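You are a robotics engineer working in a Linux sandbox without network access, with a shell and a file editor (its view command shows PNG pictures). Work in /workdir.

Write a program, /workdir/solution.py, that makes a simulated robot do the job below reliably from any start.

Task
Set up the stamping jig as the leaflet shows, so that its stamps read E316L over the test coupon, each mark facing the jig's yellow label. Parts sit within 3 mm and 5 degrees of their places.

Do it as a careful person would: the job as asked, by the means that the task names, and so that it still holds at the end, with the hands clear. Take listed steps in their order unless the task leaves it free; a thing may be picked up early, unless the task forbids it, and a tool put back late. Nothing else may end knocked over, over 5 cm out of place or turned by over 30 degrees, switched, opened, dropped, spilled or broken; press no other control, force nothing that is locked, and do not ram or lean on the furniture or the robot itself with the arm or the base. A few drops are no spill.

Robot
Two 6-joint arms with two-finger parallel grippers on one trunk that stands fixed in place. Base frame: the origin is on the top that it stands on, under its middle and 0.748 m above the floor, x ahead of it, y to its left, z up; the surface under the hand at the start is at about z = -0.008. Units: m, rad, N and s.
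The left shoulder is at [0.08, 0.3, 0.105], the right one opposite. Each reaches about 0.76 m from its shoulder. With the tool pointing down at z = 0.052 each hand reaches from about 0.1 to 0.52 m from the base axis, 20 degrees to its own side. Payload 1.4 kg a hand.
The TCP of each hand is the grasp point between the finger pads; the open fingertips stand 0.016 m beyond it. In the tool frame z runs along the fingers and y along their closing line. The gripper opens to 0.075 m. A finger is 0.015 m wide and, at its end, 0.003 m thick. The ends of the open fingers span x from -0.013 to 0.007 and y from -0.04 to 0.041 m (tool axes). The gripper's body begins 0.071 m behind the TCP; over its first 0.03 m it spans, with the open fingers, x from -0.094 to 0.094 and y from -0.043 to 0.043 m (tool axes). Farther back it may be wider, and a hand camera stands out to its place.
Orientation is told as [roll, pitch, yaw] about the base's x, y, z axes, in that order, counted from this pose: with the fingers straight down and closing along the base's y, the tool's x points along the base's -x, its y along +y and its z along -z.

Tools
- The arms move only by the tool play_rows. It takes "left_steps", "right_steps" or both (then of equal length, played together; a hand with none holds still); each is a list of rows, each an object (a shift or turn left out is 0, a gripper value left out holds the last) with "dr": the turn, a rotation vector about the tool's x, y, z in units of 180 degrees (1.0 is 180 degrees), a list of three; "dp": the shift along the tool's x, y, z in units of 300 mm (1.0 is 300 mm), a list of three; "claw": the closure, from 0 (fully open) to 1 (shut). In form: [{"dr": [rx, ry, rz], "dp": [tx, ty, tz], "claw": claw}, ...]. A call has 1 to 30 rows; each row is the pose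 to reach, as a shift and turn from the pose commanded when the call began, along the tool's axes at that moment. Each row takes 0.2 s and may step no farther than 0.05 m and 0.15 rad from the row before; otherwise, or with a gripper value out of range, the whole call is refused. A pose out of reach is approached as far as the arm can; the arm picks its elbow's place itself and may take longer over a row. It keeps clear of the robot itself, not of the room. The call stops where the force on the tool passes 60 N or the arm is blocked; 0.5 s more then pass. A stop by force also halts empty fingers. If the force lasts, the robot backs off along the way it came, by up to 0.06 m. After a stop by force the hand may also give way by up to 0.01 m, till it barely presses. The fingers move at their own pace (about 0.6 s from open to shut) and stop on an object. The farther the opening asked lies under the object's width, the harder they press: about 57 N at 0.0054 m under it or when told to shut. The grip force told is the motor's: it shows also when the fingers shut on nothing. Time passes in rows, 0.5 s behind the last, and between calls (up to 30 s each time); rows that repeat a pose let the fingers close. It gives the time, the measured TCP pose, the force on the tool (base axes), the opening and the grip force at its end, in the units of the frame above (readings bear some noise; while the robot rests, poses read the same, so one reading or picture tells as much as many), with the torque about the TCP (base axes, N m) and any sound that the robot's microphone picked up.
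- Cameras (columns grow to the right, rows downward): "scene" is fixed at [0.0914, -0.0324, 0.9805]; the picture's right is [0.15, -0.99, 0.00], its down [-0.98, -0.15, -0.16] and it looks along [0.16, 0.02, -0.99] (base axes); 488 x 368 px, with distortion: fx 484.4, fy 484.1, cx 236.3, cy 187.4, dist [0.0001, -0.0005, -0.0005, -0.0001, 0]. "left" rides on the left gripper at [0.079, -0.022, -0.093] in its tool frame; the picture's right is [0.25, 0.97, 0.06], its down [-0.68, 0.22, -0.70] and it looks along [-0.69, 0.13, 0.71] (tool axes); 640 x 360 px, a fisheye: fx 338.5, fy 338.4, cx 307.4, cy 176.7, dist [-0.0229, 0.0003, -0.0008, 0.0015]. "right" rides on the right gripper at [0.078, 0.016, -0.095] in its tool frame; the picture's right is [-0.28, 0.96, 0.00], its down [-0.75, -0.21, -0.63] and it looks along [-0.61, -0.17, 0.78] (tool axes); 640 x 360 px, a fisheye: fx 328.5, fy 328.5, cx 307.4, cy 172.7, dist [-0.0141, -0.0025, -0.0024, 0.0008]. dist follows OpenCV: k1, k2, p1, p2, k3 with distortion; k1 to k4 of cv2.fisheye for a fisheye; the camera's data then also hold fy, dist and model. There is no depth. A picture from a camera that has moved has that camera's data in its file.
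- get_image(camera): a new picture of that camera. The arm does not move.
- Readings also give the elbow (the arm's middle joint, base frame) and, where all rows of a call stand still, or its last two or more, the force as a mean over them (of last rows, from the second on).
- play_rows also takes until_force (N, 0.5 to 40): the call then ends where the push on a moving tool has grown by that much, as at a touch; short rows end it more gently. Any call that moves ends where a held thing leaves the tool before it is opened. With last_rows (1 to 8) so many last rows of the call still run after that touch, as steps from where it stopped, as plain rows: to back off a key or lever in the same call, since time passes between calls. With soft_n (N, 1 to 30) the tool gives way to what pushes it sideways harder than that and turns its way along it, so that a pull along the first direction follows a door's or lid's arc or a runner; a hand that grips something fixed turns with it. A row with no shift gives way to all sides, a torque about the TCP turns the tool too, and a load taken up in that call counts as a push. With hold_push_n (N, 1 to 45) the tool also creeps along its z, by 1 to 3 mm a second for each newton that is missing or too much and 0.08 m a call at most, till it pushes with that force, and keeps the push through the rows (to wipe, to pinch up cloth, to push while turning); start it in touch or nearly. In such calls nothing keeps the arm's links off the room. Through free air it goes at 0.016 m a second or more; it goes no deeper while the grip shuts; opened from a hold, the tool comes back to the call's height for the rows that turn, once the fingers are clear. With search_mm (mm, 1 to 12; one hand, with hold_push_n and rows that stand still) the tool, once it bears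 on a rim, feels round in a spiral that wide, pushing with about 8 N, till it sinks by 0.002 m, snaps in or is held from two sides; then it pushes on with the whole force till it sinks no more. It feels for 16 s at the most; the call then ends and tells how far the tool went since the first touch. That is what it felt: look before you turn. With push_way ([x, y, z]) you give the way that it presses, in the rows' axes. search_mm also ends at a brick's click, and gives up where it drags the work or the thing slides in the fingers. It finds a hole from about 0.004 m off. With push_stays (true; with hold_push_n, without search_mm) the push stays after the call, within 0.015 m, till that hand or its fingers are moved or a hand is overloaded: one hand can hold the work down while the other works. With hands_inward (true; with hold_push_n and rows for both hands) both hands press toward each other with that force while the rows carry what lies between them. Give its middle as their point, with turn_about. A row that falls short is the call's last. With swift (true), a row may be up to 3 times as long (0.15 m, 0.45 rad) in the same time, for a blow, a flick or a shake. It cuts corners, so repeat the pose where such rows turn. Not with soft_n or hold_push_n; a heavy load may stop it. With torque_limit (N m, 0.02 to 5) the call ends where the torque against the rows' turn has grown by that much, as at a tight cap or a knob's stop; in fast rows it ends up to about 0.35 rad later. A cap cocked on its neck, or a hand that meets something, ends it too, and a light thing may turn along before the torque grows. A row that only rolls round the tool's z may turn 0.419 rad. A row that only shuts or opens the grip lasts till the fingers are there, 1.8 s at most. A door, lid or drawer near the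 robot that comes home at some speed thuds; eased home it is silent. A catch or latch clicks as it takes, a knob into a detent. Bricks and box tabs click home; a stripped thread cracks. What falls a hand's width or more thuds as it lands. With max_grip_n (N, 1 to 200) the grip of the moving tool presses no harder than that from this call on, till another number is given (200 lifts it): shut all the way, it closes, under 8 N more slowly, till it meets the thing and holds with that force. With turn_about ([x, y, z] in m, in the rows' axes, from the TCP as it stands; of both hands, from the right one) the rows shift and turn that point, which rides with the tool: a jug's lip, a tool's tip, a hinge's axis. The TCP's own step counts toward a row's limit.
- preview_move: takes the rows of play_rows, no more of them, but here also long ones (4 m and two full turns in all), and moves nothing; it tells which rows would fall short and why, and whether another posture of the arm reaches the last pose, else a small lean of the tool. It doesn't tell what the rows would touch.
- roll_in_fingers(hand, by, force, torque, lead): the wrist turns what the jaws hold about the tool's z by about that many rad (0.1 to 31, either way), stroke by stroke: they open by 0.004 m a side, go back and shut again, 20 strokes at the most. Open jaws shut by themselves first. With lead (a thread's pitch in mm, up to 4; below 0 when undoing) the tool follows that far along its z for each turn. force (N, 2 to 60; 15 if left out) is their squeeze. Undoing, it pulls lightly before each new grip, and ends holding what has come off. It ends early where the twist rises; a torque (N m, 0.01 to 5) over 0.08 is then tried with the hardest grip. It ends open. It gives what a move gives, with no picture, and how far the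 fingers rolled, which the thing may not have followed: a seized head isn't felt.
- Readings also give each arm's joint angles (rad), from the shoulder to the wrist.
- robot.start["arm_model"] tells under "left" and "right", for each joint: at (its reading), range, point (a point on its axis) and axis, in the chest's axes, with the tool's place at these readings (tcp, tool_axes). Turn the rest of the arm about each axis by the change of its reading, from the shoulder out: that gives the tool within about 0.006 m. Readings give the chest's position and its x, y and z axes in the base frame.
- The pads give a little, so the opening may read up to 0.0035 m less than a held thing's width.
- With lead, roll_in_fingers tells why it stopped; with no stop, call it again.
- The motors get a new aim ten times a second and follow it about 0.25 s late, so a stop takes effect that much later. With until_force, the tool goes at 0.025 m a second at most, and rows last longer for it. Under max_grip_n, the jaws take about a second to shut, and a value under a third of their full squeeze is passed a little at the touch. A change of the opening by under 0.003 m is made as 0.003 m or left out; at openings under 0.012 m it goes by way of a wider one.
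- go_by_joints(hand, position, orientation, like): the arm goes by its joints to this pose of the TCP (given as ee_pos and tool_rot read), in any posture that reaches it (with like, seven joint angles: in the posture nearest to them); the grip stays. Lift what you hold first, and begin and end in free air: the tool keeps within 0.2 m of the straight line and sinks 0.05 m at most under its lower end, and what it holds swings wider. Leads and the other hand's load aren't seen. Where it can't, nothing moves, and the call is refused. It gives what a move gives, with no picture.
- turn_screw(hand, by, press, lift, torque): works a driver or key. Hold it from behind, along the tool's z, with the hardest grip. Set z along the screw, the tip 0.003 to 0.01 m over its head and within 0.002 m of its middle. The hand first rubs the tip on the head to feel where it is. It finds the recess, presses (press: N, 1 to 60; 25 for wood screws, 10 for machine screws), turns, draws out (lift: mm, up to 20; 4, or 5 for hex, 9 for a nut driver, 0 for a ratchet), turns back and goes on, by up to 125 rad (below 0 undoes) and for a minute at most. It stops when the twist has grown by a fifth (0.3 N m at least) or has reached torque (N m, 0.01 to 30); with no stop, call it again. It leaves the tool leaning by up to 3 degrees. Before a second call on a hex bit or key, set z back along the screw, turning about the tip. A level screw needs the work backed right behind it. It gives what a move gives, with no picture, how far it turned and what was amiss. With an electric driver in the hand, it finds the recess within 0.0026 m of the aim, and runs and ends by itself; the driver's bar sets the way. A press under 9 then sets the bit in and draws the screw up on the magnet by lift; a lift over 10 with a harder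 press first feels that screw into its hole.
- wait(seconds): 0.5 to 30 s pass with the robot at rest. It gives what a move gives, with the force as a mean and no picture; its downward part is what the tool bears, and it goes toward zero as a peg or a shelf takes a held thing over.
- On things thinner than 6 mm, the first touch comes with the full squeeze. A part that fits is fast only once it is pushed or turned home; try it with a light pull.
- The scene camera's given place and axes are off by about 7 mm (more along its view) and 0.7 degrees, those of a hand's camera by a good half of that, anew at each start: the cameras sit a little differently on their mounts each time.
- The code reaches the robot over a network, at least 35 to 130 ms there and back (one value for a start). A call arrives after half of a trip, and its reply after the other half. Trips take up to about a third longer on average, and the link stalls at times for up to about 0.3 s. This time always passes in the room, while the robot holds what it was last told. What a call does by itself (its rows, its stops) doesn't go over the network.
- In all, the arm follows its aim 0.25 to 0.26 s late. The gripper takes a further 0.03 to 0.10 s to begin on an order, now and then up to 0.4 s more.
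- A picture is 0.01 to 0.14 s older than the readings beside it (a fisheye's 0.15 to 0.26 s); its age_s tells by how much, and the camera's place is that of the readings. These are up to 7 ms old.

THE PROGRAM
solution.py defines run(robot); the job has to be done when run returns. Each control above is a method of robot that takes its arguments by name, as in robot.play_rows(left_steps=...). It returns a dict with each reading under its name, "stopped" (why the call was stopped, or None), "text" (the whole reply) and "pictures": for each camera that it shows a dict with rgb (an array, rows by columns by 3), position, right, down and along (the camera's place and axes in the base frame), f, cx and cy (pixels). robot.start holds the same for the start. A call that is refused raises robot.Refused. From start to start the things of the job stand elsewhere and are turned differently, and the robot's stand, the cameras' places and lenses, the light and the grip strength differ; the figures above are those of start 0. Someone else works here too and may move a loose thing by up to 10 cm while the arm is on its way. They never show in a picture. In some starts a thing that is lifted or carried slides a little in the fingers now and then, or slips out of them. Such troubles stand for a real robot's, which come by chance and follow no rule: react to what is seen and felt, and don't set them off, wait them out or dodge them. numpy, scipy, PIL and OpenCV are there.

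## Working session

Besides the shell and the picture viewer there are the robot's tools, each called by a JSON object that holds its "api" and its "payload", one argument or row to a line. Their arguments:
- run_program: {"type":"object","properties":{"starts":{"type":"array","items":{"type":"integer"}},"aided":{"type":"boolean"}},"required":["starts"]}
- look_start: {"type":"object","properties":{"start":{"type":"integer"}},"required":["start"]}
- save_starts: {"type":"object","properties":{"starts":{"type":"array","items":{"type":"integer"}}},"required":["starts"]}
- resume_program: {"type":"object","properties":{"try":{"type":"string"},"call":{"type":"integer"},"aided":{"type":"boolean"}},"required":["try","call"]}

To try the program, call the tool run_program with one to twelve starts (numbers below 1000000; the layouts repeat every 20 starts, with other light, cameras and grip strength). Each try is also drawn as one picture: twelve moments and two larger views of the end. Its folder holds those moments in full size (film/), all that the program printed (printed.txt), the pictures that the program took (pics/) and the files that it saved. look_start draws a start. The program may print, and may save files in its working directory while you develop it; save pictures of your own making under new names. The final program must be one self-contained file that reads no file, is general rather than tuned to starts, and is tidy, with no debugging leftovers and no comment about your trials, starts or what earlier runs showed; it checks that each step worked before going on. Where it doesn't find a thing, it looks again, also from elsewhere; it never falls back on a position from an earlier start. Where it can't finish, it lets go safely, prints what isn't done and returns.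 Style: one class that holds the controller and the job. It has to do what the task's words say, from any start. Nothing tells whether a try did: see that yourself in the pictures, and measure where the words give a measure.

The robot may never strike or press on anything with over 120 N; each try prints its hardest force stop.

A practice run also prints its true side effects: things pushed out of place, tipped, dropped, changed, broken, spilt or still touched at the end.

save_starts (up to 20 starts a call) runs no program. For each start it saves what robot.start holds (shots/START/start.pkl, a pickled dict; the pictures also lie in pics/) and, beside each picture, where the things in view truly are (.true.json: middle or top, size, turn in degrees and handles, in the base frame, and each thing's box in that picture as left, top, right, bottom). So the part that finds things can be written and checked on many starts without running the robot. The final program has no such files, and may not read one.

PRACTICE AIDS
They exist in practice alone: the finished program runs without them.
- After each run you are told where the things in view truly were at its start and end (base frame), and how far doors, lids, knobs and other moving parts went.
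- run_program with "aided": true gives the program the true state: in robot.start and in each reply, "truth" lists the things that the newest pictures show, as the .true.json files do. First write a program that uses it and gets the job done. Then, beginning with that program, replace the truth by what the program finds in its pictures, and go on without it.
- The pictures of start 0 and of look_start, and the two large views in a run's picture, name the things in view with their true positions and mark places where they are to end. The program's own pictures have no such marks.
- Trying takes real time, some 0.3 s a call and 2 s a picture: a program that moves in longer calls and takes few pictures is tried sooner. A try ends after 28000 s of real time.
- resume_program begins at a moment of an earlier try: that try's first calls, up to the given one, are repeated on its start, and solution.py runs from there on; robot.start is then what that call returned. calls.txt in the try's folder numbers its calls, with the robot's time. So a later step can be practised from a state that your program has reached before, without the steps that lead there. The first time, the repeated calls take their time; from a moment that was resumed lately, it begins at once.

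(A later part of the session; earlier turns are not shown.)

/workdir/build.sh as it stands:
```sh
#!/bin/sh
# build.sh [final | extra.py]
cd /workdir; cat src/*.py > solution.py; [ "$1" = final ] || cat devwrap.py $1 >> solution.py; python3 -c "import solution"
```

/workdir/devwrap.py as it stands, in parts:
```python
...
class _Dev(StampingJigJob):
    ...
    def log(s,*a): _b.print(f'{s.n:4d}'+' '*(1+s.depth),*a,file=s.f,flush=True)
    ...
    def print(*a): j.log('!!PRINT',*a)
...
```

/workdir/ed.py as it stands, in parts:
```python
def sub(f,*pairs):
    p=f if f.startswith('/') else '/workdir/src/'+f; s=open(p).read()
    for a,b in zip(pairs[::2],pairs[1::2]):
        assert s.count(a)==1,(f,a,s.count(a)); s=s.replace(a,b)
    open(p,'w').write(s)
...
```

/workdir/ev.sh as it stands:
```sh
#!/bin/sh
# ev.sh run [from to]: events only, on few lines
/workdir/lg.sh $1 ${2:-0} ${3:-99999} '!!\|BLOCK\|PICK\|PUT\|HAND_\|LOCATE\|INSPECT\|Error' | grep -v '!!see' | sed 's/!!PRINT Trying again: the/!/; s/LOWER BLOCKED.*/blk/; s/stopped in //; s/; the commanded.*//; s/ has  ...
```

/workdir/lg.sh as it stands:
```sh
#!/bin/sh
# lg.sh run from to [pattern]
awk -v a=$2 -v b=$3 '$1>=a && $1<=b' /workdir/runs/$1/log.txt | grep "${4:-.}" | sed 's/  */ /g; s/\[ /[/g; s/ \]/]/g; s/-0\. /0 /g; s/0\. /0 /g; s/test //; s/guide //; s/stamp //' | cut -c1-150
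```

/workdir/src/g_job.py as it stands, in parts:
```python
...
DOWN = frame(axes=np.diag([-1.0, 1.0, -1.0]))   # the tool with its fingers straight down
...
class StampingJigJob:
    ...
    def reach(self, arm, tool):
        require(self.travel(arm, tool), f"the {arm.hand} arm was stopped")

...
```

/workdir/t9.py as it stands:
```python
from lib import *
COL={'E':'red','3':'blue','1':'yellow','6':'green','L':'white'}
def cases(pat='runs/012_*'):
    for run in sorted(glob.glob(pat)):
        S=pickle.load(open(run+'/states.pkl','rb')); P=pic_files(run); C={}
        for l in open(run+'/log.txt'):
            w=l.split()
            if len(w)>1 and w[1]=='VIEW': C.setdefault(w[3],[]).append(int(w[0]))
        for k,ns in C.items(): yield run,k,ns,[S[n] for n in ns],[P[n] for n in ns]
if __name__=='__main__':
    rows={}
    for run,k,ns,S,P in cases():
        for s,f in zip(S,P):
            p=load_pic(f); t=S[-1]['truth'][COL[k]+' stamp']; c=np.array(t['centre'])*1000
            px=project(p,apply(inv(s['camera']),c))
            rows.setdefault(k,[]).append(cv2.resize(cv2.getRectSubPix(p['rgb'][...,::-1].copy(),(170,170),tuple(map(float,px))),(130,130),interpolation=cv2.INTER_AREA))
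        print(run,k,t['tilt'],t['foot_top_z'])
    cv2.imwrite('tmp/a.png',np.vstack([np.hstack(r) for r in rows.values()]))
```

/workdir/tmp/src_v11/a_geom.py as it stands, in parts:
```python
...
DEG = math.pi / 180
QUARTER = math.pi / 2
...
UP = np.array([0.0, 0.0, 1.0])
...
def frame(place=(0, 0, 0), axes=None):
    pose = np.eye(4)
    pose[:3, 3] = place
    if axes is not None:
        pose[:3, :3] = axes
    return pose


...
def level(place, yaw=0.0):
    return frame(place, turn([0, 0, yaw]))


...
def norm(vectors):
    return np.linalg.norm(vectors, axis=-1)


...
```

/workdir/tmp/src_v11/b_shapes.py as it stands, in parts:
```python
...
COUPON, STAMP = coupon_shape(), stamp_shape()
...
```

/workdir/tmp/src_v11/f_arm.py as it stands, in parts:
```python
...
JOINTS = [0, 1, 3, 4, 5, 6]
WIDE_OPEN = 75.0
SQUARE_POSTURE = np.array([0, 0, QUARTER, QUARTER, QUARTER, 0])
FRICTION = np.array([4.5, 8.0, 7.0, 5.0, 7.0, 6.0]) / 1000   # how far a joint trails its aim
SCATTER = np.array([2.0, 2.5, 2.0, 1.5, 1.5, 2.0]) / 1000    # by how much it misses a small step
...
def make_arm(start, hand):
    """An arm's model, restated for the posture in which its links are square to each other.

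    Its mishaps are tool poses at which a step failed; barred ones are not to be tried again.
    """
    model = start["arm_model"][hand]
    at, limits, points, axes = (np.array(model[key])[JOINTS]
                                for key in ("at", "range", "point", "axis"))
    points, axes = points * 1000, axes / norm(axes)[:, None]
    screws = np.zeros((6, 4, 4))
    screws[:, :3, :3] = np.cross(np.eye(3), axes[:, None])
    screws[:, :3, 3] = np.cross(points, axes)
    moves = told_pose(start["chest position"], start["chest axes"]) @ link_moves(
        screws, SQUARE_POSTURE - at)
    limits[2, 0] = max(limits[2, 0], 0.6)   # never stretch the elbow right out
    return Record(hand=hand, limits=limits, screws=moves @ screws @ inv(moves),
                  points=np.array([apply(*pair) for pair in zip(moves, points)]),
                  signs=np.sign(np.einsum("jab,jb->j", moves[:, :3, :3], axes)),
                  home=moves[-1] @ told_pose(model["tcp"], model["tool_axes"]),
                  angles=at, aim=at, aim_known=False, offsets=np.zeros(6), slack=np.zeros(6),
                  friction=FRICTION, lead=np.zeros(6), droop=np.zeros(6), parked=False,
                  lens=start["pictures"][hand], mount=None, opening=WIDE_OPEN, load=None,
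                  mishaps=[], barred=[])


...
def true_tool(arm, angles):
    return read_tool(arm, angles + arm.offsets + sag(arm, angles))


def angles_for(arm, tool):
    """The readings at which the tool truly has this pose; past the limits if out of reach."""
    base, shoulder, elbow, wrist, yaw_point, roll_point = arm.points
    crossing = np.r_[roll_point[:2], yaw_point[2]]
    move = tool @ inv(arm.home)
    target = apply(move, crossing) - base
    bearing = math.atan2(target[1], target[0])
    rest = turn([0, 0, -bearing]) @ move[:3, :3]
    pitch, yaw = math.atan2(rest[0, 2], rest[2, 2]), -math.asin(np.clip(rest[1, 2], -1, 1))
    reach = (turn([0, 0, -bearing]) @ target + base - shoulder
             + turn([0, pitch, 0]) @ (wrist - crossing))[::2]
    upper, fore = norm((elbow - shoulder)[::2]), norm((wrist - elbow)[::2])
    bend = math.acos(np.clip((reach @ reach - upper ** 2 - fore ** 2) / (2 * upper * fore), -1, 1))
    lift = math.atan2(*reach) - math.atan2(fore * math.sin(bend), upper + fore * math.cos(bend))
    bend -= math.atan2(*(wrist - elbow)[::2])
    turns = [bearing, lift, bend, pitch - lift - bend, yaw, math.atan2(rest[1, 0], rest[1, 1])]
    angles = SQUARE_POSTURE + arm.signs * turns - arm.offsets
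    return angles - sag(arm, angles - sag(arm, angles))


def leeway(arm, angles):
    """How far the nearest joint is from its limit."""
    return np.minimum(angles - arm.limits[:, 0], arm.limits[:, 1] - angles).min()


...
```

```bash
cd /workdir; for s in 103 104 109; do echo == $s; ./ev.sh 035_start$s; grep ' lag ' runs/035_start$s/log.txt | sed 's/  */ /g; s/\[ /[/g; s/\. / /g' | cut -c1-260; done
```

```text
== 103
 6 LOCATE jig| 38 LOCATE block| 56 LOCATE bar| 65 LOCATE coupon| 72 PICK coupon| 86 PUT coupon pocket| 103 PICK bar| 117 PUT bar pins| 142 PICK E| 158 PUT E hole 4| 183 PICK 1| 198 PUT 1 slot 2| 219 PICK 1| 235 PUT 1 hole 2| 264 PICK 3| 279 PUT 3 hole 1| 292 !!PRINT Trying again: something is in the way of the right hand.| 293 PUT 3 hole 1| 304 !!PRINT Trying again: something is in the way of the right hand.| 305 PUT 3 slot 2| 329 PICK 3| 346 PUT 3 hole 1| 364 PICK E| 378 PUT E hole 0| 397 PICK 6| 411 PUT 6 hole 3| 434 PICK L| 449 PUT L hole 4| 466 INSPECT|

 292 settle FAIL 5 [40.4 10.8 3.3 1 -6.7 -2.1] -> [42 8.7 3.5 0.6 -7.7 -1.9] droop [16 30 -20 -33 -33 11.] F [-1.0, -7.6, 2.4] lag [18 32 -3 -77 -73 11.] q [94 82 63 141 143 -36.]
 304 settle FAIL 5 [-1.3 -21.2 -15.4 -3.3 -2 0.7] -> [-8.7 5.3 5.4 0.9 1.1 -0 ] droop [-3 10 -21 -31 8 -6.] F [-1.1, -1.4, -1.8] lag [-3 -9 15 -23 -7 -5.] q [95 84 59 128 137 -36.]
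== 104
 6 LOCATE jig| 41 LOCATE block| 59 LOCATE bar| 68 LOCATE coupon| 75 PICK coupon| 91 PUT coupon pocket| 119 PICK bar| 136 PUT bar pins| 164 PICK 6| 179 PUT 6 hole 3| 195 PICK L| 214 PUT L hole 4| 233 PICK 1| 248 PUT 1 hole 2| 267 PICK 3| 282 PUT 3 hole 1| 285 STOP row 14 (right hand): the held thing left the tool| 285 !!SOUND heard: thud| 285 ! 3.| 285 LOCATE 3| 311 PICK 3| 327 STOP row 7 (right hand): the held thing left the tool| 327 ! 3.| 327 LOCATE 3| 344 PICK 3| 358 HAND_OVER| 385 PUT 3 slot 0| 402 INSPECT| 412 PICK 3| 426 PUT 3 hole 1| 442 PICK E| 454 STOP row 7 (right hand): the held thing left the tool| 454 ! E.| 454 LOCATE E| 467 INSPECT| 477 PICK E| 490 STOP row 9 (right hand): the held thing left the tool| 490 ! E.| 490 LOCATE E| 503 INSPECT| 513 PICK E| 532 PUT E hole 0| 556 INSPECT|

== 109
 6 LOCATE jig| 38 LOCATE block| 56 LOCATE bar| 65 LOCATE coupon| 72 PICK coupon| 89 PUT coupon pocket| 114 PICK bar| 129 PUT bar pins| 131 STOP row 6 (left hand): the held thing left the tool| 131 ! bar.| 131 LOCATE bar| 141 PICK bar| 155 PUT bar pins| 182 PICK 6| 198 PUT 6 hole 3| 218 PICK L| 236 PUT L hole 4| 259 PICK 1| 270 !!PRINT Trying again: something is in the way of the left hand.| 274 PICK 1| 287 PUT 1 hole 2| 307 PICK 3| 323 PUT 3 hole 1| 345 PICK E| 361 PUT E hole 0| 378 INSPECT|

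 270 settle FAIL 5 [15 -9 6.7 1 3.3 -1.3] -> [14.2 -5.5 13.1 1.1 2.8 -0.7] droop [-2 8 -32 11 -1 -1.] F [0.9, -2.9, 0.1] lag [-2 7 -34 21 -1 -1.] q [115 92 64 124 131 -53.]
```

```bash
cd /workdir; head -3 t*.py | grep -B1 '"""' | grep -v '^--' | paste - - | cut -c1-150 | head -50; python3 - <<'E'
from t10 import *
a=make_arm(load_start(0),'right'); np.set_printoptions(precision=3)
print(np.array(load_start(0)['arm_model']['right']['range']).T, a.signs)
b,s,e,w,y,r=a.points; print(norm((e-s)[::2]),norm((w-e)[::2]),math.atan2(*(w-e)[::2]))
E
```

```text
==> t21.py <==	"""see_load offline: shift found and true error"""
==> t22.py <==	"""candidates of one recognition"""
==> t30.py <==	"""held-stamp benchmark"""
==> t38.py <==	"""t38.py run call ... : firm and slid fits of the held part"""
==> t39.py <==	"""nearest obstacle point to the line of sight on the held part, against what the load fit did"""
==> t40.py <==	"""true and false coupon fits in recorded views, with features"""
==> tmc.py <==	"""share of random lying stamps that can be rescued"""
==> tq.py <==	"""tq.py run mine true calls..: believed vs true middle, in the jig's frame"""
==> tw.py <==	"""tw.py run truename: true middles over time"""
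[[-2.583 -1.536  0.     0.035 -1.536  0.035 -2.059]
 [ 3.019  2.059  0.     3.054  1.536  3.107  2.059]] [ 1.  1.  1.  1. -1. -1.]
264.0370785980692 252.22699613545657 1.3307024513394237
```

```bash
cd /workdir && PYTHONPATH=. python3 - <<'E'
from ed import *
sub('f_arm.py','''WIDE_OPEN = 75.0
''','''WIDE_OPEN = 75.0
STRETCHED = 0.6   # the least reading of the elbow that is planned with; aims may go a little lower
''','''    limits[2, 0] = max(limits[2, 0], 0.6)   # never stretch the elbow right out
''','''    limits[2, 0] = STRETCHED - 0.08
''','''"""The readings at which the tool truly has this pose; past the limits if out of reach."""''',
'''"""The readings at which the tool truly has this pose; without leeway if it is out of reach."""''',
'''    lift = math.atan2(*reach) - math.atan2(fore * math.sin(bend), upper + fore * math.cos(bend))
    bend -= math.atan2(*(wrist - elbow)[::2])
''','''    square_bend = math.atan2(*(wrist - elbow)[::2])
    bend = max(bend, STRETCHED + arm.offsets[2] - QUARTER + square_bend)
    lift = math.atan2(*reach) - math.atan2(fore * math.sin(bend), upper + fore * math.cos(bend))
    bend -= square_bend
''','''    return np.minimum(angles - arm.limits[:, 0], arm.limits[:, 1] - angles).min()
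''','''    return min(*(angles - arm.limits[:, 0]), *(arm.limits[:, 1] - angles), angles[2] - STRETCHED)
''')
E
cat > x_hang.py <<'E'

_Base=_Dev
class _Dev(_Base):
    fooled=(); blind=False
    def insert(s,part,socket):
        if part.form is STAMP and part.name not in s.fooled and part.name[-1] in '6L1':
            d={'6':7,'L':10,'1':6}[part.name[-1]]
            s.fooled+=(part.name,); s.blind=True; s.log('!!FOOL',part.name,d); part.held=frame((2.5,0,0))@part.held@frame(UP*d)
        try: return super().insert(part,socket)
        finally: s.blind=False
    def see_load(s,*a,**k): return s.blind or super().see_load(*a,**k)
E
./build.sh x_hang.py && python3 - <<'E'
from t10 import *
a=make_arm(load_start(0),'right'); a.offsets=np.array([1,-1,3,2,1,0])*DEG; np.set_printoptions(precision=3)
for x in (560,580,590,600,610,630):
    t=level((x,-300,60))@DOWN; q=angles_for(a,t); print(x,q,round(leeway(a,q),3),true_tool(a,q)[:3,3].round(1))
E
awk 'length>100' src/*.py
```

```text
560 [-0.018  1.016  0.582  1.44   1.553 -0.   ] -0.018 [ 509.4 -300.    41.1]
580 [-0.018  1.028  0.582  1.428  1.553 -0.   ] -0.018 [ 511.5 -300.    35.4]
590 [-0.018  1.034  0.582  1.422  1.553 -0.   ] -0.018 [ 512.5 -300.    32.7]
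600 [-0.018  1.039  0.582  1.417  1.553 -0.   ] -0.018 [ 513.4 -300.    30. ]
610 [-0.018  1.045  0.582  1.411  1.553 -0.   ] -0.018 [ 514.3 -300.    27.4]
630 [-0.018  1.055  0.582  1.401  1.553 -0.   ] -0.018 [ 516.  -300.    22.5]
```

{"api": "run_program", "payload": {
  "starts": [103,109],
  "aided": true
}}

```text
start 103: the program ran to its end; ended at 1103 s after 580 calls; force stops 0; side effects: none; picture: runs/036_start103/film.png
truly, at the start (base frame, m): stamping jig base middle [0.336, 0.101, 0.031], turned -104.0 degrees; test coupon middle [0.255, 0.346, 0.024], turned 83.0 degrees; guide bar middle [0.317, 0.332, 0.029], turned -81.0 degrees; green stamp middle [0.231, -0.028, 0.043], turned 82.0 degrees; white stamp middle [0.218, -0.121, 0.043], turned -5.0 degrees; blue stamp middle [0.211, -0.167, 0.043], turned 172.0 degrees; yellow stamp middle [0.296, -0.084, 0.043], turned 82.0 degrees; red stamp middle [0.283, -0.177, 0.043], turned 83.0 degrees; guide board middle [0.282, 0.334, 0.008], turned -107.0 degrees; pink stamp middle [0.29, -0.131, 0.043], turned -98.0 degrees; turntable base middle [0.507, 0.461, 0.045], turned -145.0 degrees; stamp block middle [0.257, -0.102, 0.013], turned -98.0 degrees; leaflet middle [0.577, 0.091, 0.13], turned -92.0 degrees; orange stamp middle [0.303, -0.038, 0.043], turned -98.0 degrees; purple stamp middle [0.224, -0.074, 0.043], turned -98.0 degrees; blanket middle [0.388, 0.709, 0.019], its own corners [[0.306, 0.716, 0.0], [0.401, 0.642, -0.002], [0.463, 0.607, -0.002], [0.452, 0.791, -0.002]], 18% lying open
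truly, at the end (base frame, m): stamping jig base middle [0.336, 0.101, 0.031], turned -104.0 degrees; test coupon middle [0.336, 0.101, 0.031], turned -104.0 degrees; guide bar middle [0.336, 0.101, 0.048], turned -104.0 degrees; green stamp middle [0.331, 0.081, 0.078], turned -104.0 degrees; white stamp middle [0.326, 0.06, 0.078], turned -103.0 degrees; blue stamp middle [0.341, 0.121, 0.078], turned -104.0 degrees; yellow stamp middle [0.336, 0.101, 0.078], turned -104.0 degrees; red stamp middle [0.346, 0.141, 0.078], turned -103.0 degrees; guide board middle [0.282, 0.334, 0.008], turned -107.0 degrees; pink stamp middle [0.29, -0.13, 0.043], turned -98.0 degrees; stamp block middle [0.257, -0.102, 0.013], turned -98.0 degrees; turntable base middle [0.507, 0.461, 0.045], turned -145.0 degrees; purple stamp middle [0.224, -0.074, 0.043], turned -98.0 degrees; blanket middle [0.388, 0.709, 0.019], its own corners [[0.306, 0.716, 0.0], [0.401, 0.642, -0.002], [0.463, 0.607, -0.002], [0.452, 0.791, -0.002]], 18% lying open; orange stamp middle [0.303, -0.038, 0.043], turned -98.0 degrees

start 109: the program ran to its end; ended at 956 s after 498 calls; force stops 0; side effects: none; picture: runs/036_start109/film.png
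truly, at the start (base frame, m): stamping jig base middle [0.295, 0.017, 0.025], turned 169.0 degrees; test coupon middle [0.212, 0.181, 0.019], turned 80.0 degrees; guide bar middle [0.279, 0.155, 0.023], turned 83.0 degrees; green stamp middle [0.335, -0.157, 0.036], turned 83.0 degrees; white stamp middle [0.274, -0.106, 0.036], turned -100.0 degrees; blue stamp middle [0.257, -0.234, 0.036], turned 83.0 degrees; yellow stamp middle [0.263, -0.191, 0.036], turned 79.0 degrees; red stamp middle [0.324, -0.243, 0.036], turned -11.0 degrees; pink stamp middle [0.329, -0.2, 0.036], turned -97.0 degrees; stamp block middle [0.299, -0.174, 0.009], turned -97.0 degrees; orange stamp middle [0.34, -0.114, 0.036], turned -97.0 degrees; purple stamp middle [0.268, -0.149, 0.036], turned -97.0 degrees; turntable base middle [0.491, 0.458, 0.039], turned -61.0 degrees; guide board middle [0.251, 0.174, 0.004], turned -100.0 degrees; leaflet middle [0.566, 0.048, 0.127], turned -84.0 degrees; blanket middle [0.282, 0.638, 0.016], its own corners [[0.2, 0.63, -0.003], [0.307, 0.573, -0.005], [0.373, 0.549, -0.005], [0.332, 0.729, -0.005]], 18% lying open
truly, at the end (base frame, m): stamping jig base middle [0.295, 0.017, 0.025], turned 169.0 degrees; test coupon middle [0.295, 0.017, 0.026], turned 168.0 degrees; guide bar middle [0.295, 0.017, 0.041], turned 169.0 degrees; green stamp middle [0.276, 0.021, 0.069], turned 169.0 degrees; white stamp middle [0.258, 0.025, 0.069], turned 169.0 degrees; blue stamp middle [0.314, 0.014, 0.069], turned 168.0 degrees; yellow stamp middle [0.295, 0.018, 0.069], turned 169.0 degrees; red stamp middle [0.332, 0.01, 0.069], turned 170.0 degrees; pink stamp middle [0.329, -0.2, 0.036], turned -97.0 degrees; guide board middle [0.251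, 0.174, 0.004], turned -100.0 degrees; stamp block middle [0.299, -0.174, 0.009], turned -97.0 degrees; purple stamp middle [0.268, -0.149, 0.036], turned -97.0 degrees; blanket middle [0.282, 0.638, 0.016], its own corners [[0.2, 0.63, -0.003], [0.307, 0.573, -0.005], [0.373, 0.549, -0.005], [0.332, 0.729, -0.005]], 18% lying open; turntable base middle [0.491, 0.458, 0.039], turned -61.0 degrees; orange stamp middle [0.34, -0.114, 0.036], turned -97.0 degrees
```

```bash
cd /workdir; for s in 103 109; do echo == $s; ./ev.sh 036_start$s 135; grep ' lag ' runs/036_start$s/log.txt | sed 's/  */ /g; s/\[ /[/g; s/\. / /g' | cut -c1-260; done
```

```text
== 103
 143 PICK E| 159 PUT E hole 4| 181 PICK 1| 196 PUT 1 slot 2| 203 !!FOOL 1 6| 242 !!PRINT Trying again: something is in the way of the right hand.| 243 PUT 1 slot 2| 274 PICK 1| 289 PUT 1 hole 2| 310 PICK 3| 326 PUT 3 hole 1| 356 PICK E| 372 PUT E hole 0| 392 PICK 6| 408 PUT 6 hole 3| 414 !!FOOL 6 7| 445 !!PRINT Trying again: something is in the way of the right hand.| 446 PUT 6 slot 7| 481 PICK 6| 496 PUT 6 hole 3| 517 PICK L| 534 PUT L hole 4| 540 !!FOOL L 10| 546 ! L has slid in the fingers.| 547 PUT L hole 4| 569 INSPECT|

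 221 settle None 17 [-2.1 0.2 1.8 0.2 0.3 -0.3] -> [-0.6 0.5 0.6 0.4 -0.1 0.1] droop [-1 -8 -0 -14 -6 -0.] F [0.0, -1.2, -0.7] lag [-1 -8 -0 -32 -6 -0.] q [79 26 164 116 148 -64.]
 242 settle FAIL 20 [-2.1 -0.7 1 0.4 -0 0.1] -> [-1.4 0.5 0.3 0.9 -0.4 -0.1] droop [0 -8 -1 -26 -15 1.] F [-0.9, -1.3, -0.3] lag [2 -8 -1 -49 -28 -5.] q [79 26 164 116 147 -64.]
 445 settle FAIL 20 [0 2.2 0.7 -0.9 -0.1 -0.1] -> [-0.5 0.9 -0.6 -1.3 0.5 -1.2] droop [5 -6 3 -3 -13 3.] F [1.2, -1.1, -1.1] lag [7 -6 3 -1 -33 9.] q [115 66 100 139 183 -174.]
 546 settle FAIL 5 [2.4 -0.4 6.7 0.3 -0.4 -0.2] -> [1.6 -0.3 5.8 0.1 -0.1 -1 ] droop [-1 -2 6 -9 5 -4.] F [-1.1, 0.5, 4.2] lag [-1 24 6 -9 27 -11.] q [74 32 143 128 137 -109.]
== 109
 157 PICK 6| 174 PUT 6 hole 3| 180 !!FOOL 6 7| 224 !!PRINT Trying again: something is in the way of the right hand.| 225 PUT 6 hole 3| 248 PICK L| 264 PUT L hole 4| 271 !!FOOL L 10| 277 ! L has slid in the fingers.| 278 PUT L hole 4| 299 PICK 1| 315 PUT 1 hole 2| 322 !!FOOL 1 6| 343 !!PRINT Trying again: something is in the way of the right hand.| 344 PUT 1 slot 7| 371 PICK 1| 389 PUT 1 hole 2| 410 PICK 3| 423 PUT 3 hole 1| 451 PICK E| 467 PUT E hole 0| 484 INSPECT|

 203 settle None 20 [-3.1 0.9 -1.5 0.1 0.2 -0.1] -> [-0.9 0.2 -1 -0.7 -1.1 -0.6] droop [1 -8 -2 3 -12 0.] F [0.5, -0.4, -0.9] lag [1 -9 -2 3 -29 9.] q [108 36 147 128 154 -180.]
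 224 settle FAIL 20 [-3 0.6 -1.7 -0.8 -1.6 -0.9] -> [-2.2 0 -0.2 -0.6 0 -0.6] droop [6 -8 -3 9 -24 -2.] F [1.9, 1.0, 0.5] lag [6 -7 -5 12 -47 8.] q [110 35 147 128 156 -178.]
 277 settle FAIL 5 [5 -2.5 9.9 0 -0.3 -0.1] -> [-2 2.6 9.2 0.5 0.6 -0.8] droop [-3 7 4 -16 4 -4.] F [-1.1, 0.8, 8.3] lag [-3 45 4 -4 5 -14.] q [95 14 168 106 134 -75.]
 343 settle FAIL 20 [-6.1 -0.8 5.7 -1 1.1 -0.2] -> [0.8 1.7 -0.7 0.6 -1 0.7] droop [2 1 -4 -6 -5 -0.] F [-0.5, -0.6, -1.8] lag [2 -23 -2 -30 -5 -0.] q [95 49 119 128 148 -37.]
```

```bash
cd /workdir && ./build.sh final && cp -r src tmp/src_v12 && md5sum solution.py && awk 'length>100' solution.py | wc -l && grep -n -i 'truth\|open(\|pickle\|debug\|_Dev' solution.py
```

```text
b29d6aab34b8aa82cc2687d59c03d9f9  solution.py
0
```

{"api": "run_program", "payload": {
  "starts": [110,111,112,113,114,115,116,117,118,119]
}}

```text
start 110: the program ran to its end; ended at 704 s after 337 calls; force stops 0; side effects: none; picture: runs/037_start110/film.png
truly, at the start (base frame, m): stamping jig base middle [0.298, 0.032, 0.034], turned -176.0 degrees; test coupon middle [0.261, 0.196, 0.025], turned 114.0 degrees; guide bar middle [0.316, 0.226, 0.03], turned 113.0 degrees; green stamp middle [0.313, -0.263, 0.046], turned 86.0 degrees; white stamp middle [0.319, -0.168, 0.046], turned 85.0 degrees; blue stamp middle [0.239, -0.258, 0.046], turned 86.0 degrees; yellow stamp middle [0.242, -0.21, 0.046], turned 180.0 degrees; red stamp middle [0.249, -0.115, 0.046], turned 86.0 degrees; pink stamp middle [0.316, -0.215, 0.046], turned -94.0 degrees; turntable base middle [0.487, 0.4, 0.049], turned -134.0 degrees; guide board middle [0.282, 0.202, 0.01], turned -85.0 degrees; stamp block middle [0.281, -0.189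, 0.016], turned -94.0 degrees; orange stamp middle [0.323, -0.121, 0.046], turned -94.0 degrees; purple stamp middle [0.246, -0.163, 0.046], turned -94.0 degrees; leaflet middle [0.56, -0.062, 0.132], turned -87.0 degrees; blanket middle [0.265, 0.61, 0.021], its own corners [[0.183, 0.601, 0.003], [0.29, 0.545, 0.001], [0.357, 0.522, 0.001], [0.314, 0.702, 0.001]], 18% lying open
truly, at the end (base frame, m): stamping jig base middle [0.298, 0.032, 0.034], turned -176.0 degrees; test coupon middle [0.298, 0.032, 0.035], turned -177.0 degrees; guide bar middle [0.298, 0.032, 0.051], turned -176.0 degrees; green stamp middle [0.277, 0.031, 0.082], turned -176.0 degrees; white stamp middle [0.256, 0.03, 0.082], turned -175.0 degrees; blue stamp middle [0.319, 0.034, 0.082], turned -177.0 degrees; yellow stamp middle [0.298, 0.032, 0.082], turned -176.0 degrees; red stamp middle [0.34, 0.035, 0.082], turned -176.0 degrees; pink stamp middle [0.316, -0.215, 0.046], turned -94.0 degrees; guide board middle [0.282, 0.202, 0.01], turned -85.0 degrees; blanket middle [0.265, 0.61, 0.021], its own corners [[0.183, 0.601, 0.003], [0.29, 0.545, 0.001], [0.357, 0.522, 0.001], [0.314, 0.702, 0.001]], 18% lying open; stamp block middle [0.281, -0.189, 0.016], turned -94.0 degrees; purple stamp middle [0.246, -0.163, 0.046], turned -94.0 degrees; turntable base middle [0.487, 0.4, 0.049], turned -134.0 degrees; orange stamp middle [0.323, -0.121, 0.046], turned -93.0 degrees

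start 111: the program ran to its end; ended at 927 s after 438 calls; force stops 0; side effects: none; picture: runs/037_start111/film.png
truly, at the start (base frame, m): stamping jig base middle [0.292, 0.074, 0.024], turned -21.0 degrees; test coupon middle [0.229, 0.262, 0.016], turned -84.0 degrees; guide bar middle [0.292, 0.268, 0.021], turned 105.0 degrees; green stamp middle [0.346, -0.245, 0.036], turned 94.0 degrees; white stamp middle [0.34, -0.155, 0.036], turned -81.0 degrees; blue stamp middle [0.276, -0.25, 0.036], turned 94.0 degrees; yellow stamp middle [0.273, -0.205, 0.036], turned 94.0 degrees; red stamp middle [0.267, -0.115, 0.036], turned 6.0 degrees; pink stamp middle [0.343, -0.2, 0.036], turned -86.0 degrees; guide board middle [0.271, 0.261, 0.001], turned -91.0 degrees; stamp block middle [0.307, -0.18, 0.007], turned -86.0 degrees; purple stamp middle [0.27, -0.16, 0.036], turned -86.0 degrees; turntable base middle [0.424, 0.466, 0.035], turned -93.0 degrees; orange stamp middle [0.337, -0.11, 0.036], turned -86.0 degrees; leaflet middle [0.57, -0.024, 0.124], turned -74.0 degrees; blanket middle [0.279, 0.668, 0.013], its own corners [[0.197, 0.657, -0.005], [0.306, 0.605, -0.008], [0.374, 0.584, -0.008], [0.324, 0.762, -0.008]], 18% lying open
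truly, at the end (base frame, m): stamping jig base middle [0.292, 0.074, 0.024], turned -21.0 degrees; test coupon middle [0.292, 0.074, 0.025], turned -21.0 degrees; guide bar middle [0.292, 0.074, 0.041], turned 159.0 degrees; green stamp middle [0.311, 0.067, 0.07], turned -21.0 degrees; white stamp middle [0.33, 0.06, 0.07], turned -19.0 degrees; blue stamp middle [0.273, 0.081, 0.07], turned -21.0 degrees; yellow stamp middle [0.292, 0.074, 0.07], turned -22.0 degrees; red stamp middle [0.254, 0.088, 0.07], turned -21.0 degrees; guide board middle [0.271, 0.261, 0.001], turned -91.0 degrees; turntable base middle [0.424, 0.466, 0.035], turned -93.0 degrees; pink stamp middle [0.343, -0.2, 0.036], turned -86.0 degrees; purple stamp middle [0.27, -0.16, 0.036], turned -86.0 degrees; stamp block middle [0.307, -0.18, 0.007], turned -86.0 degrees; blanket middle [0.279, 0.668, 0.013], its own corners [[0.197, 0.657, -0.005], [0.306, 0.605, -0.008], [0.374, 0.584, -0.008], [0.324, 0.762, -0.008]], 18% lying open; orange stamp middle [0.337, -0.11, 0.036], turned -86.0 degrees

start 112: the program ran to its end; ended at 764 s after 361 calls; force stops 0; side effects: none; picture: runs/037_start112/film.png
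truly, at the start (base frame, m): stamping jig base middle [0.315, 0.067, 0.026], turned -70.0 degrees; test coupon middle [0.228, 0.271, 0.019], turned 99.0 degrees; guide bar middle [0.313, 0.266, 0.024], turned 75.0 degrees; green stamp middle [0.409, -0.183, 0.038], turned 111.0 degrees; white stamp middle [0.326, -0.166, 0.038], turned 111.0 degrees; blue stamp middle [0.294, -0.08, 0.038], turned 111.0 degrees; yellow stamp middle [0.376, -0.098, 0.038], turned 111.0 degrees; red stamp middle [0.342, -0.209, 0.038], turned 111.0 degrees; pink stamp middle [0.393, -0.14, 0.038], turned -69.0 degrees; guide board middle [0.269, 0.278, 0.003], turned -81.0 degrees; stamp block middle [0.351, -0.132, 0.008], turned -69.0 degrees; purple stamp middle [0.31, -0.123, 0.038], turned -69.0 degrees; leaflet middle [0.579, 0.149, 0.126], turned -76.0 degrees; orange stamp middle [0.36, -0.055, 0.038], turned -69.0 degrees; turntable base middle [0.443, 0.538, 0.04], turned -113.0 degrees; blanket middle [0.21, 0.658, 0.015], its own corners [[0.131, 0.637, -0.004], [0.246, 0.598, -0.006], [0.315, 0.586, -0.006], [0.244, 0.756, -0.006]], 18% lying open
truly, at the end (base frame, m): stamping jig base middle [0.315, 0.067, 0.026], turned -70.0 degrees; test coupon middle [0.316, 0.067, 0.027], turned 110.0 degrees; guide bar middle [0.315, 0.067, 0.043], turned -70.0 degrees; green stamp middle [0.323, 0.048, 0.072], turned -69.0 degrees; white stamp middle [0.33, 0.029, 0.072], turned -70.0 degrees; blue stamp middle [0.308, 0.086, 0.072], turned -70.0 degrees; yellow stamp middle [0.315, 0.068, 0.072], turned -69.0 degrees; red stamp middle [0.301, 0.105, 0.072], turned -70.0 degrees; guide board middle [0.269, 0.278, 0.003], turned -81.0 degrees; turntable base middle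 [0.443, 0.538, 0.04], turned -113.0 degrees; blanket middle [0.21, 0.658, 0.015], its own corners [[0.131, 0.637, -0.004], [0.246, 0.598, -0.006], [0.315, 0.586, -0.006], [0.244, 0.756, -0.006]], 18% lying open; purple stamp middle [0.31, -0.123, 0.038], turned -69.0 degrees; stamp block middle [0.351, -0.132, 0.008], turned -69.0 degrees; pink stamp middle [0.392, -0.14, 0.038], turned -69.0 degrees; orange stamp middle [0.36, -0.055, 0.038], turned -69.0 degrees; leaflet middle [0.579, 0.149, 0.126], turned -76.0 degrees

start 113: the program ran to its end; ended at 776 s after 394 calls; force stops 0; side effects: none; picture: runs/037_start113/film.png
truly, at the start (base frame, m): stamping jig base middle [0.292, 0.054, 0.034], turned 25.0 degrees; test coupon middle [0.239, 0.249, 0.026], turned -80.0 degrees; guide bar middle [0.295, 0.264, 0.032], turned 107.0 degrees; green stamp middle [0.281, -0.232, 0.046], turned 91.0 degrees; white stamp middle [0.353, -0.135, 0.046], turned 86.0 degrees; blue stamp middle [0.355, -0.231, 0.046], turned 91.0 degrees; yellow stamp middle [0.28, -0.184, 0.046], turned 91.0 degrees; red stamp middle [0.278, -0.089, 0.046], turned 91.0 degrees; pink stamp middle [0.354, -0.183, 0.046], turned -89.0 degrees; guide board middle [0.276, 0.256, 0.01], turned -80.0 degrees; turntable base middle [0.432, 0.429, 0.043], turned -56.0 degrees; stamp block middle [0.316, -0.16, 0.016], turned -89.0 degrees; purple stamp middle [0.279, -0.137, 0.046], turned -89.0 degrees; orange stamp middle [0.352, -0.088, 0.046], turned -89.0 degrees; leaflet middle [0.59, 0.111, 0.132], turned -90.0 degrees; blanket middle [0.301, 0.657, 0.021], its own corners [[0.219, 0.649, 0.003], [0.326, 0.592, 0.001], [0.392, 0.568, 0.001], [0.351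, 0.748, 0.001]], 18% lying open
truly, at the end (base frame, m): stamping jig base middle [0.292, 0.054, 0.034], turned 25.0 degrees; test coupon middle [0.292, 0.054, 0.035], turned 24.0 degrees; guide bar middle [0.292, 0.054, 0.052], turned 25.0 degrees; green stamp middle [0.311, 0.063, 0.082], turned 25.0 degrees; white stamp middle [0.33, 0.071, 0.082], turned 25.0 degrees; blue stamp middle [0.273, 0.045, 0.082], turned 25.0 degrees; yellow stamp middle [0.292, 0.054, 0.082], turned 25.0 degrees; red stamp middle [0.254, 0.036, 0.082], turned 24.0 degrees; guide board middle [0.276, 0.256, 0.01], turned -80.0 degrees; turntable base middle [0.432, 0.429, 0.043], turned -56.0 degrees; pink stamp middle [0.354, -0.183, 0.046], turned -89.0 degrees; purple stamp middle [0.279, -0.137, 0.046], turned -89.0 degrees; stamp block middle [0.316, -0.16, 0.016], turned -89.0 degrees; blanket middle [0.301, 0.657, 0.021], its own corners [[0.219, 0.649, 0.003], [0.326, 0.592, 0.001], [0.392, 0.568, 0.001], [0.351, 0.748, 0.001]], 18% lying open; orange stamp middle [0.352, -0.088, 0.046], turned -89.0 degrees

start 114: the program ran to its end; ended at 781 s after 393 calls; force stops 0; side effects: none; picture: runs/037_start114/film.png
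truly, at the start (base frame, m): stamping jig base middle [0.251, -0.038, 0.031], turned 147.0 degrees; test coupon middle [0.248, 0.173, 0.024], turned 88.0 degrees; guide bar middle [0.315, 0.149, 0.029], turned 96.0 degrees; green stamp middle [0.387, -0.282, 0.042], turned 104.0 degrees; white stamp middle [0.367, -0.196, 0.042], turned 10.0 degrees; blue stamp middle [0.321, -0.298, 0.042], turned 103.0 degrees; yellow stamp middle [0.29, -0.169, 0.042], turned 104.0 degrees; red stamp middle [0.31, -0.255, 0.042], turned 104.0 degrees; pink stamp middle [0.377, -0.239, 0.042], turned -76.0 degrees; turntable base middle [0.423, 0.364, 0.046], turned -54.0 degrees; stamp block middle [0.338, -0.225, 0.014], turned -76.0 degrees; purple stamp middle [0.3, -0.212, 0.042], turned -76.0 degrees; orange stamp middle [0.356, -0.153, 0.042], turned -76.0 degrees; guide board middle [0.288, 0.172, 0.009], turned -92.0 degrees; blanket middle [0.271, 0.59, 0.021], its own corners [[0.189, 0.578, 0.002], [0.299, 0.527, 0.0], [0.367, 0.507, 0.0], [0.315, 0.684, 0.0]], 18% lying open; leaflet middle [0.611, 0.017, 0.132], turned -82.0 degrees
truly, at the end (base frame, m): stamping jig base middle [0.251, -0.038, 0.031], turned 147.0 degrees; test coupon middle [0.251, -0.038, 0.032], turned 146.0 degrees; guide bar middle [0.251, -0.038, 0.047], turned 147.0 degrees; green stamp middle [0.235, -0.027, 0.076], turned 146.0 degrees; white stamp middle [0.219, -0.016, 0.076], turned 146.0 degrees; blue stamp middle [0.268, -0.048, 0.076], turned 147.0 degrees; yellow stamp middle [0.252, -0.038, 0.076], turned 145.0 degrees; red stamp middle [0.284, -0.06, 0.076], turned 147.0 degrees; purple stamp middle [0.3, -0.212, 0.042], turned -76.0 degrees; pink stamp middle [0.377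, -0.239, 0.042], turned -76.0 degrees; stamp block middle [0.338, -0.226, 0.014], turned -76.0 degrees; turntable base middle [0.423, 0.364, 0.046], turned -54.0 degrees; guide board middle [0.288, 0.172, 0.009], turned -92.0 degrees; orange stamp middle [0.356, -0.153, 0.042], turned -76.0 degrees
Trying again: the stamp 1 has slipped out of the fingers.

start 115: the program ran to its end; ended at 726 s after 354 calls; force stops 0; side effects: none; picture: runs/037_start115/film.png
truly, at the start (base frame, m): stamping jig base middle [0.251, 0.091, 0.025], turned 142.0 degrees; test coupon middle [0.24, 0.296, 0.018], turned 92.0 degrees; guide bar middle [0.32, 0.277, 0.023], turned 92.0 degrees; green stamp middle [0.304, -0.133, 0.036], turned 110.0 degrees; white stamp middle [0.355, -0.074, 0.036], turned 107.0 degrees; blue stamp middle [0.279, -0.052, 0.036], turned 107.0 degrees; yellow stamp middle [0.379, -0.155, 0.036], turned -69.0 degrees; red stamp middle [0.316, -0.174, 0.036], turned 102.0 degrees; leaflet middle [0.545, 0.208, 0.127], turned -77.0 degrees; guide board middle [0.271, 0.296, 0.004], turned -91.0 degrees; pink stamp middle [0.367, -0.115, 0.036], turned -73.0 degrees; stamp block middle [0.329, -0.104, 0.008], turned -73.0 degrees; turntable base middle [0.409, 0.508, 0.043], turned -86.0 degrees; purple stamp middle [0.292, -0.093, 0.036], turned -73.0 degrees; orange stamp middle [0.342, -0.034, 0.036], turned -73.0 degrees
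truly, at the end (base frame, m): stamping jig base middle [0.251, 0.091, 0.025], turned 142.0 degrees; test coupon middle [0.252, 0.091, 0.025], turned 142.0 degrees; guide bar middle [0.251, 0.091, 0.04], turned -38.0 degrees; green stamp middle [0.237, 0.102, 0.068], turned 142.0 degrees; white stamp middle [0.222, 0.114, 0.068], turned 141.0 degrees; blue stamp middle [0.266, 0.079, 0.068], turned 142.0 degrees; yellow stamp middle [0.251, 0.091, 0.068], turned 141.0 degrees; red stamp middle [0.281, 0.067, 0.068], turned 142.0 degrees; guide board middle [0.271, 0.296, 0.004], turned -91.0 degrees; turntable base middle [0.409, 0.508, 0.043], turned -86.0 degrees; blanket middle [0.157, 0.684, 0.016], its own corners [[0.078, 0.661, -0.003], [0.194, 0.626, -0.005], [0.264, 0.616, -0.005], [0.188, 0.784, -0.005]], 18% lying open; purple stamp middle [0.292, -0.093, 0.036], turned -73.0 degrees; pink stamp middle [0.367, -0.115, 0.036], turned -73.0 degrees; stamp block middle [0.329, -0.104, 0.008], turned -73.0 degrees; leaflet middle [0.545, 0.208, 0.127], turned -77.0 degrees; orange stamp middle [0.342, -0.034, 0.036], turned -73.0 degrees

start 116: the program ran to its end; ended at 706 s after 357 calls; force stops 0; side effects: none; picture: runs/037_start116/film.png
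truly, at the start (base frame, m): stamping jig base middle [0.288, 0.133, 0.032], turned -166.0 degrees; test coupon middle [0.215, 0.309, 0.022], turned 106.0 degrees; guide bar middle [0.266, 0.337, 0.027], turned 107.0 degrees; green stamp middle [0.303, -0.062, 0.044], turned 107.0 degrees; white stamp middle [0.317, -0.107, 0.044], turned 107.0 degrees; blue stamp middle [0.275, 0.028, 0.044], turned 107.0 degrees; yellow stamp middle [0.359, 0.005, 0.044], turned 107.0 degrees; red stamp middle [0.387, -0.085, 0.044], turned 107.0 degrees; leaflet middle [0.554, 0.172, 0.13], turned -69.0 degrees; orange stamp middle [0.345, 0.05, 0.044], turned -73.0 degrees; guide board middle [0.24, 0.329, 0.007], turned -69.0 degrees; pink stamp middle [0.373, -0.04, 0.044], turned -73.0 degrees; purple stamp middle [0.289, -0.017, 0.044], turned -73.0 degrees; stamp block middle [0.331, -0.028, 0.013], turned -73.0 degrees; turntable base middle [0.31, 0.617, 0.041], turned -64.0 degrees
truly, at the end (base frame, m): stamping jig base middle [0.288, 0.133, 0.032], turned -166.0 degrees; test coupon middle [0.288, 0.133, 0.032], turned -167.0 degrees; guide bar middle [0.288, 0.133, 0.049], turned -166.0 degrees; green stamp middle [0.267, 0.128, 0.079], turned -167.0 degrees; white stamp middle [0.247, 0.123, 0.079], turned -166.0 degrees; blue stamp middle [0.308, 0.138, 0.079], turned -166.0 degrees; yellow stamp middle [0.288, 0.133, 0.079], turned -166.0 degrees; red stamp middle [0.328, 0.143, 0.079], turned -166.0 degrees; guide board middle [0.24, 0.329, 0.007], turned -69.0 degrees; turntable base middle [0.31, 0.617, 0.041], turned -64.0 degrees; orange stamp middle [0.345, 0.05, 0.044], turned -73.0 degrees; leaflet middle [0.554, 0.172, 0.13], turned -69.0 degrees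; purple stamp middle [0.289, -0.017, 0.044], turned -73.0 degrees; blanket middle [0.122, 0.755, 0.019], its own corners [[0.044, 0.728, 0.001], [0.161, 0.697, -0.002], [0.231, 0.689, -0.001], [0.15, 0.855, -0.002]], 18% lying open; pink stamp middle [0.373, -0.04, 0.044], turned -73.0 degrees; stamp block middle [0.331, -0.028, 0.013], turned -73.0 degrees

start 117: the program ran to its end; ended at 740 s after 378 calls; force stops 0; side effects: none; picture: runs/037_start117/film.png
truly, at the start (base frame, m): stamping jig base middle [0.312, 0.017, 0.028], turned 17.0 degrees; test coupon middle [0.269, 0.193, 0.019], turned 93.0 degrees; guide bar middle [0.347, 0.19, 0.025], turned 89.0 degrees; green stamp middle [0.267, -0.135, 0.04], turned 74.0 degrees; white stamp middle [0.238, -0.274, 0.04], turned 78.0 degrees; blue stamp middle [0.31, -0.289, 0.04], turned 85.0 degrees; yellow stamp middle [0.248, -0.227, 0.04], turned -15.0 degrees; red stamp middle [0.329, -0.196, 0.04], turned -107.0 degrees; pink stamp middle [0.32, -0.242, 0.04], turned -102.0 degrees; guide board middle [0.31, 0.196, 0.004], turned -87.0 degrees; orange stamp middle [0.339, -0.15, 0.04], turned -102.0 degrees; stamp block middle [0.289, -0.212, 0.01], turned -102.0 degrees; turntable base middle [0.533, 0.345, 0.043], turned -148.0 degrees; purple stamp middle [0.258, -0.181, 0.04], turned -102.0 degrees; blanket middle [0.333, 0.586, 0.016], its own corners [[0.25, 0.585, -0.003], [0.352, 0.52, -0.005], [0.417, 0.491, -0.005], [0.389, 0.673, -0.005]], 18% lying open; leaflet middle [0.575, 0.001, 0.127], turned -101.0 degrees
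truly, at the end (base frame, m): stamping jig base middle [0.312, 0.017, 0.028], turned 17.0 degrees; test coupon middle [0.312, 0.017, 0.029], turned -163.0 degrees; guide bar middle [0.312, 0.017, 0.046], turned -163.0 degrees; green stamp middle [0.332, 0.022, 0.076], turned 18.0 degrees; white stamp middle [0.352, 0.029, 0.076], turned 18.0 degrees; blue stamp middle [0.292, 0.011, 0.076], turned 18.0 degrees; yellow stamp middle [0.312, 0.017, 0.076], turned 17.0 degrees; red stamp middle [0.272, 0.005, 0.076], turned 17.0 degrees; pink stamp middle [0.32, -0.242, 0.04], turned -102.0 degrees; stamp block middle [0.289, -0.212, 0.01], turned -102.0 degrees; purple stamp middle [0.258, -0.181, 0.04], turned -102.0 degrees; blanket middle [0.333, 0.586, 0.016], its own corners [[0.25, 0.585, -0.003], [0.352, 0.52, -0.005], [0.417, 0.491, -0.005], [0.389, 0.673, -0.005]], 18% lying open; guide board middle [0.31, 0.196, 0.004], turned -87.0 degrees; orange stamp middle [0.339, -0.15, 0.04], turned -102.0 degrees; turntable base middle [0.533, 0.345, 0.043], turned -148.0 degrees

start 118: the program ran to its end; ended at 1028 s after 498 calls; force stops 0; side effects: none; picture: runs/037_start118/film.png
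truly, at the start (base frame, m): stamping jig base middle [0.304, 0.059, 0.029], turned -43.0 degrees; test coupon middle [0.269, 0.279, 0.021], turned -139.0 degrees; guide bar middle [0.364, 0.249, 0.029], turned 100.0 degrees; green stamp middle [0.322, -0.119, 0.041], turned 94.0 degrees; white stamp middle [0.256, -0.168, 0.041], turned 94.0 degrees; blue stamp middle [0.26, -0.212, 0.041], turned 94.0 degrees; yellow stamp middle [0.328, -0.207, 0.041], turned 94.0 degrees; red stamp middle [0.25, -0.08, 0.041], turned 94.0 degrees; guide board middle [0.313, 0.269, 0.008], turned -93.0 degrees; pink stamp middle [0.325, -0.163, 0.041], turned -86.0 degrees; stamp block middle [0.289, -0.144, 0.012], turned -86.0 degrees; turntable base middle [0.541, 0.43, 0.041], turned -113.0 degrees; purple stamp middle [0.253, -0.124, 0.041], turned -86.0 degrees; orange stamp middle [0.319, -0.075, 0.041], turned -86.0 degrees; leaflet middle [0.55, 0.003, 0.13], turned -105.0 degrees; blanket middle [0.341, 0.673, 0.019], its own corners [[0.259, 0.672, 0.001], [0.361, 0.607, -0.002], [0.425, 0.578, -0.001], [0.398, 0.76, -0.002]], 18% lying open
truly, at the end (base frame, m): stamping jig base middle [0.304, 0.059, 0.029], turned -43.0 degrees; test coupon middle [0.305, 0.059, 0.03], turned 137.0 degrees; guide bar middle [0.304, 0.059, 0.046], turned -43.0 degrees; green stamp middle [0.319, 0.046, 0.074], turned -42.0 degrees; white stamp middle [0.333, 0.032, 0.074], turned -43.0 degrees; blue stamp middle [0.29, 0.072, 0.074], turned -43.0 degrees; yellow stamp middle [0.304, 0.059, 0.074], turned -42.0 degrees; red stamp middle [0.276, 0.085, 0.074], turned -43.0 degrees; guide board middle [0.313, 0.269, 0.008], turned -93.0 degrees; pink stamp middle [0.325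, -0.163, 0.041], turned -86.0 degrees; purple stamp middle [0.253, -0.124, 0.041], turned -86.0 degrees; stamp block middle [0.289, -0.143, 0.012], turned -86.0 degrees; blanket middle [0.341, 0.673, 0.019], its own corners [[0.259, 0.672, 0.001], [0.361, 0.607, -0.002], [0.425, 0.578, -0.001], [0.398, 0.76, -0.002]], 18% lying open; turntable base middle [0.541, 0.43, 0.041], turned -113.0 degrees; orange stamp middle [0.319, -0.075, 0.041], turned -86.0 degrees
Trying again: the guide bar has slipped out of the fingers.
Trying again: something is in the way of the left hand.

start 119: the program ran to its end; ended at 774 s after 393 calls; force stops 0; side effects: none; picture: runs/037_start119/film.png
truly, at the start (base frame, m): stamping jig base middle [0.238, -0.002, 0.028], turned -4.0 degrees; test coupon middle [0.267, 0.261, 0.021], turned -109.0 degrees; guide bar middle [0.337, 0.227, 0.026], turned 80.0 degrees; green stamp middle [0.205, -0.111, 0.039], turned 69.0 degrees; white stamp middle [0.25, -0.173, 0.039], turned 69.0 degrees; blue stamp middle [0.22, -0.251, 0.039], turned 69.0 degrees; yellow stamp middle [0.16, -0.228, 0.039], turned 69.0 degrees; red stamp middle [0.175, -0.189, 0.039], turned 69.0 degrees; pink stamp middle [0.235, -0.212, 0.039], turned -111.0 degrees; guide board middle [0.307, 0.249, 0.007], turned -106.0 degrees; stamp block middle [0.212, -0.181, 0.012], turned -111.0 degrees; orange stamp middle [0.265, -0.134, 0.039], turned -111.0 degrees; turntable base middle [0.555, 0.346, 0.042], turned -139.0 degrees; purple stamp middle [0.19, -0.15, 0.039], turned -111.0 degrees; leaflet middle [0.474, -0.119, 0.13], turned -90.0 degrees; blanket middle [0.431, 0.605, 0.019], its own corners [[0.35, 0.621,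 0.001], [0.436, 0.536, -0.001], [0.493, 0.494, -0.001], [0.504, 0.678, -0.001]], 18% lying open
truly, at the end (base frame, m): stamping jig base middle [0.238, -0.002, 0.028], turned -4.0 degrees; test coupon middle [0.238, -0.002, 0.028], turned 176.0 degrees; guide bar middle [0.238, -0.002, 0.043], turned -4.0 degrees; green stamp middle [0.256, -0.004, 0.07], turned -4.0 degrees; white stamp middle [0.275, -0.004, 0.07], turned -4.0 degrees; blue stamp middle [0.219, -0.001, 0.07], turned -3.0 degrees; yellow stamp middle [0.238, -0.002, 0.07], turned -5.0 degrees; red stamp middle [0.201, 0.001, 0.07], turned -3.0 degrees; pink stamp middle [0.235, -0.212, 0.039], turned -111.0 degrees; guide board middle [0.307, 0.249, 0.007], turned -106.0 degrees; stamp block middle [0.212, -0.181, 0.012], turned -111.0 degrees; purple stamp middle [0.19, -0.15, 0.039], turned -111.0 degrees; orange stamp middle [0.265, -0.134, 0.039], turned -111.0 degrees; blanket middle [0.431, 0.605, 0.019], its own corners [[0.35, 0.621, 0.001], [0.436, 0.536, -0.001], [0.493, 0.494, -0.001], [0.504, 0.678, -0.001]], 18% lying open; turntable base middle [0.555, 0.346, 0.042], turned -139.0 degrees; leaflet middle [0.474, -0.119, 0.13], turned -90.0 degrees
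```

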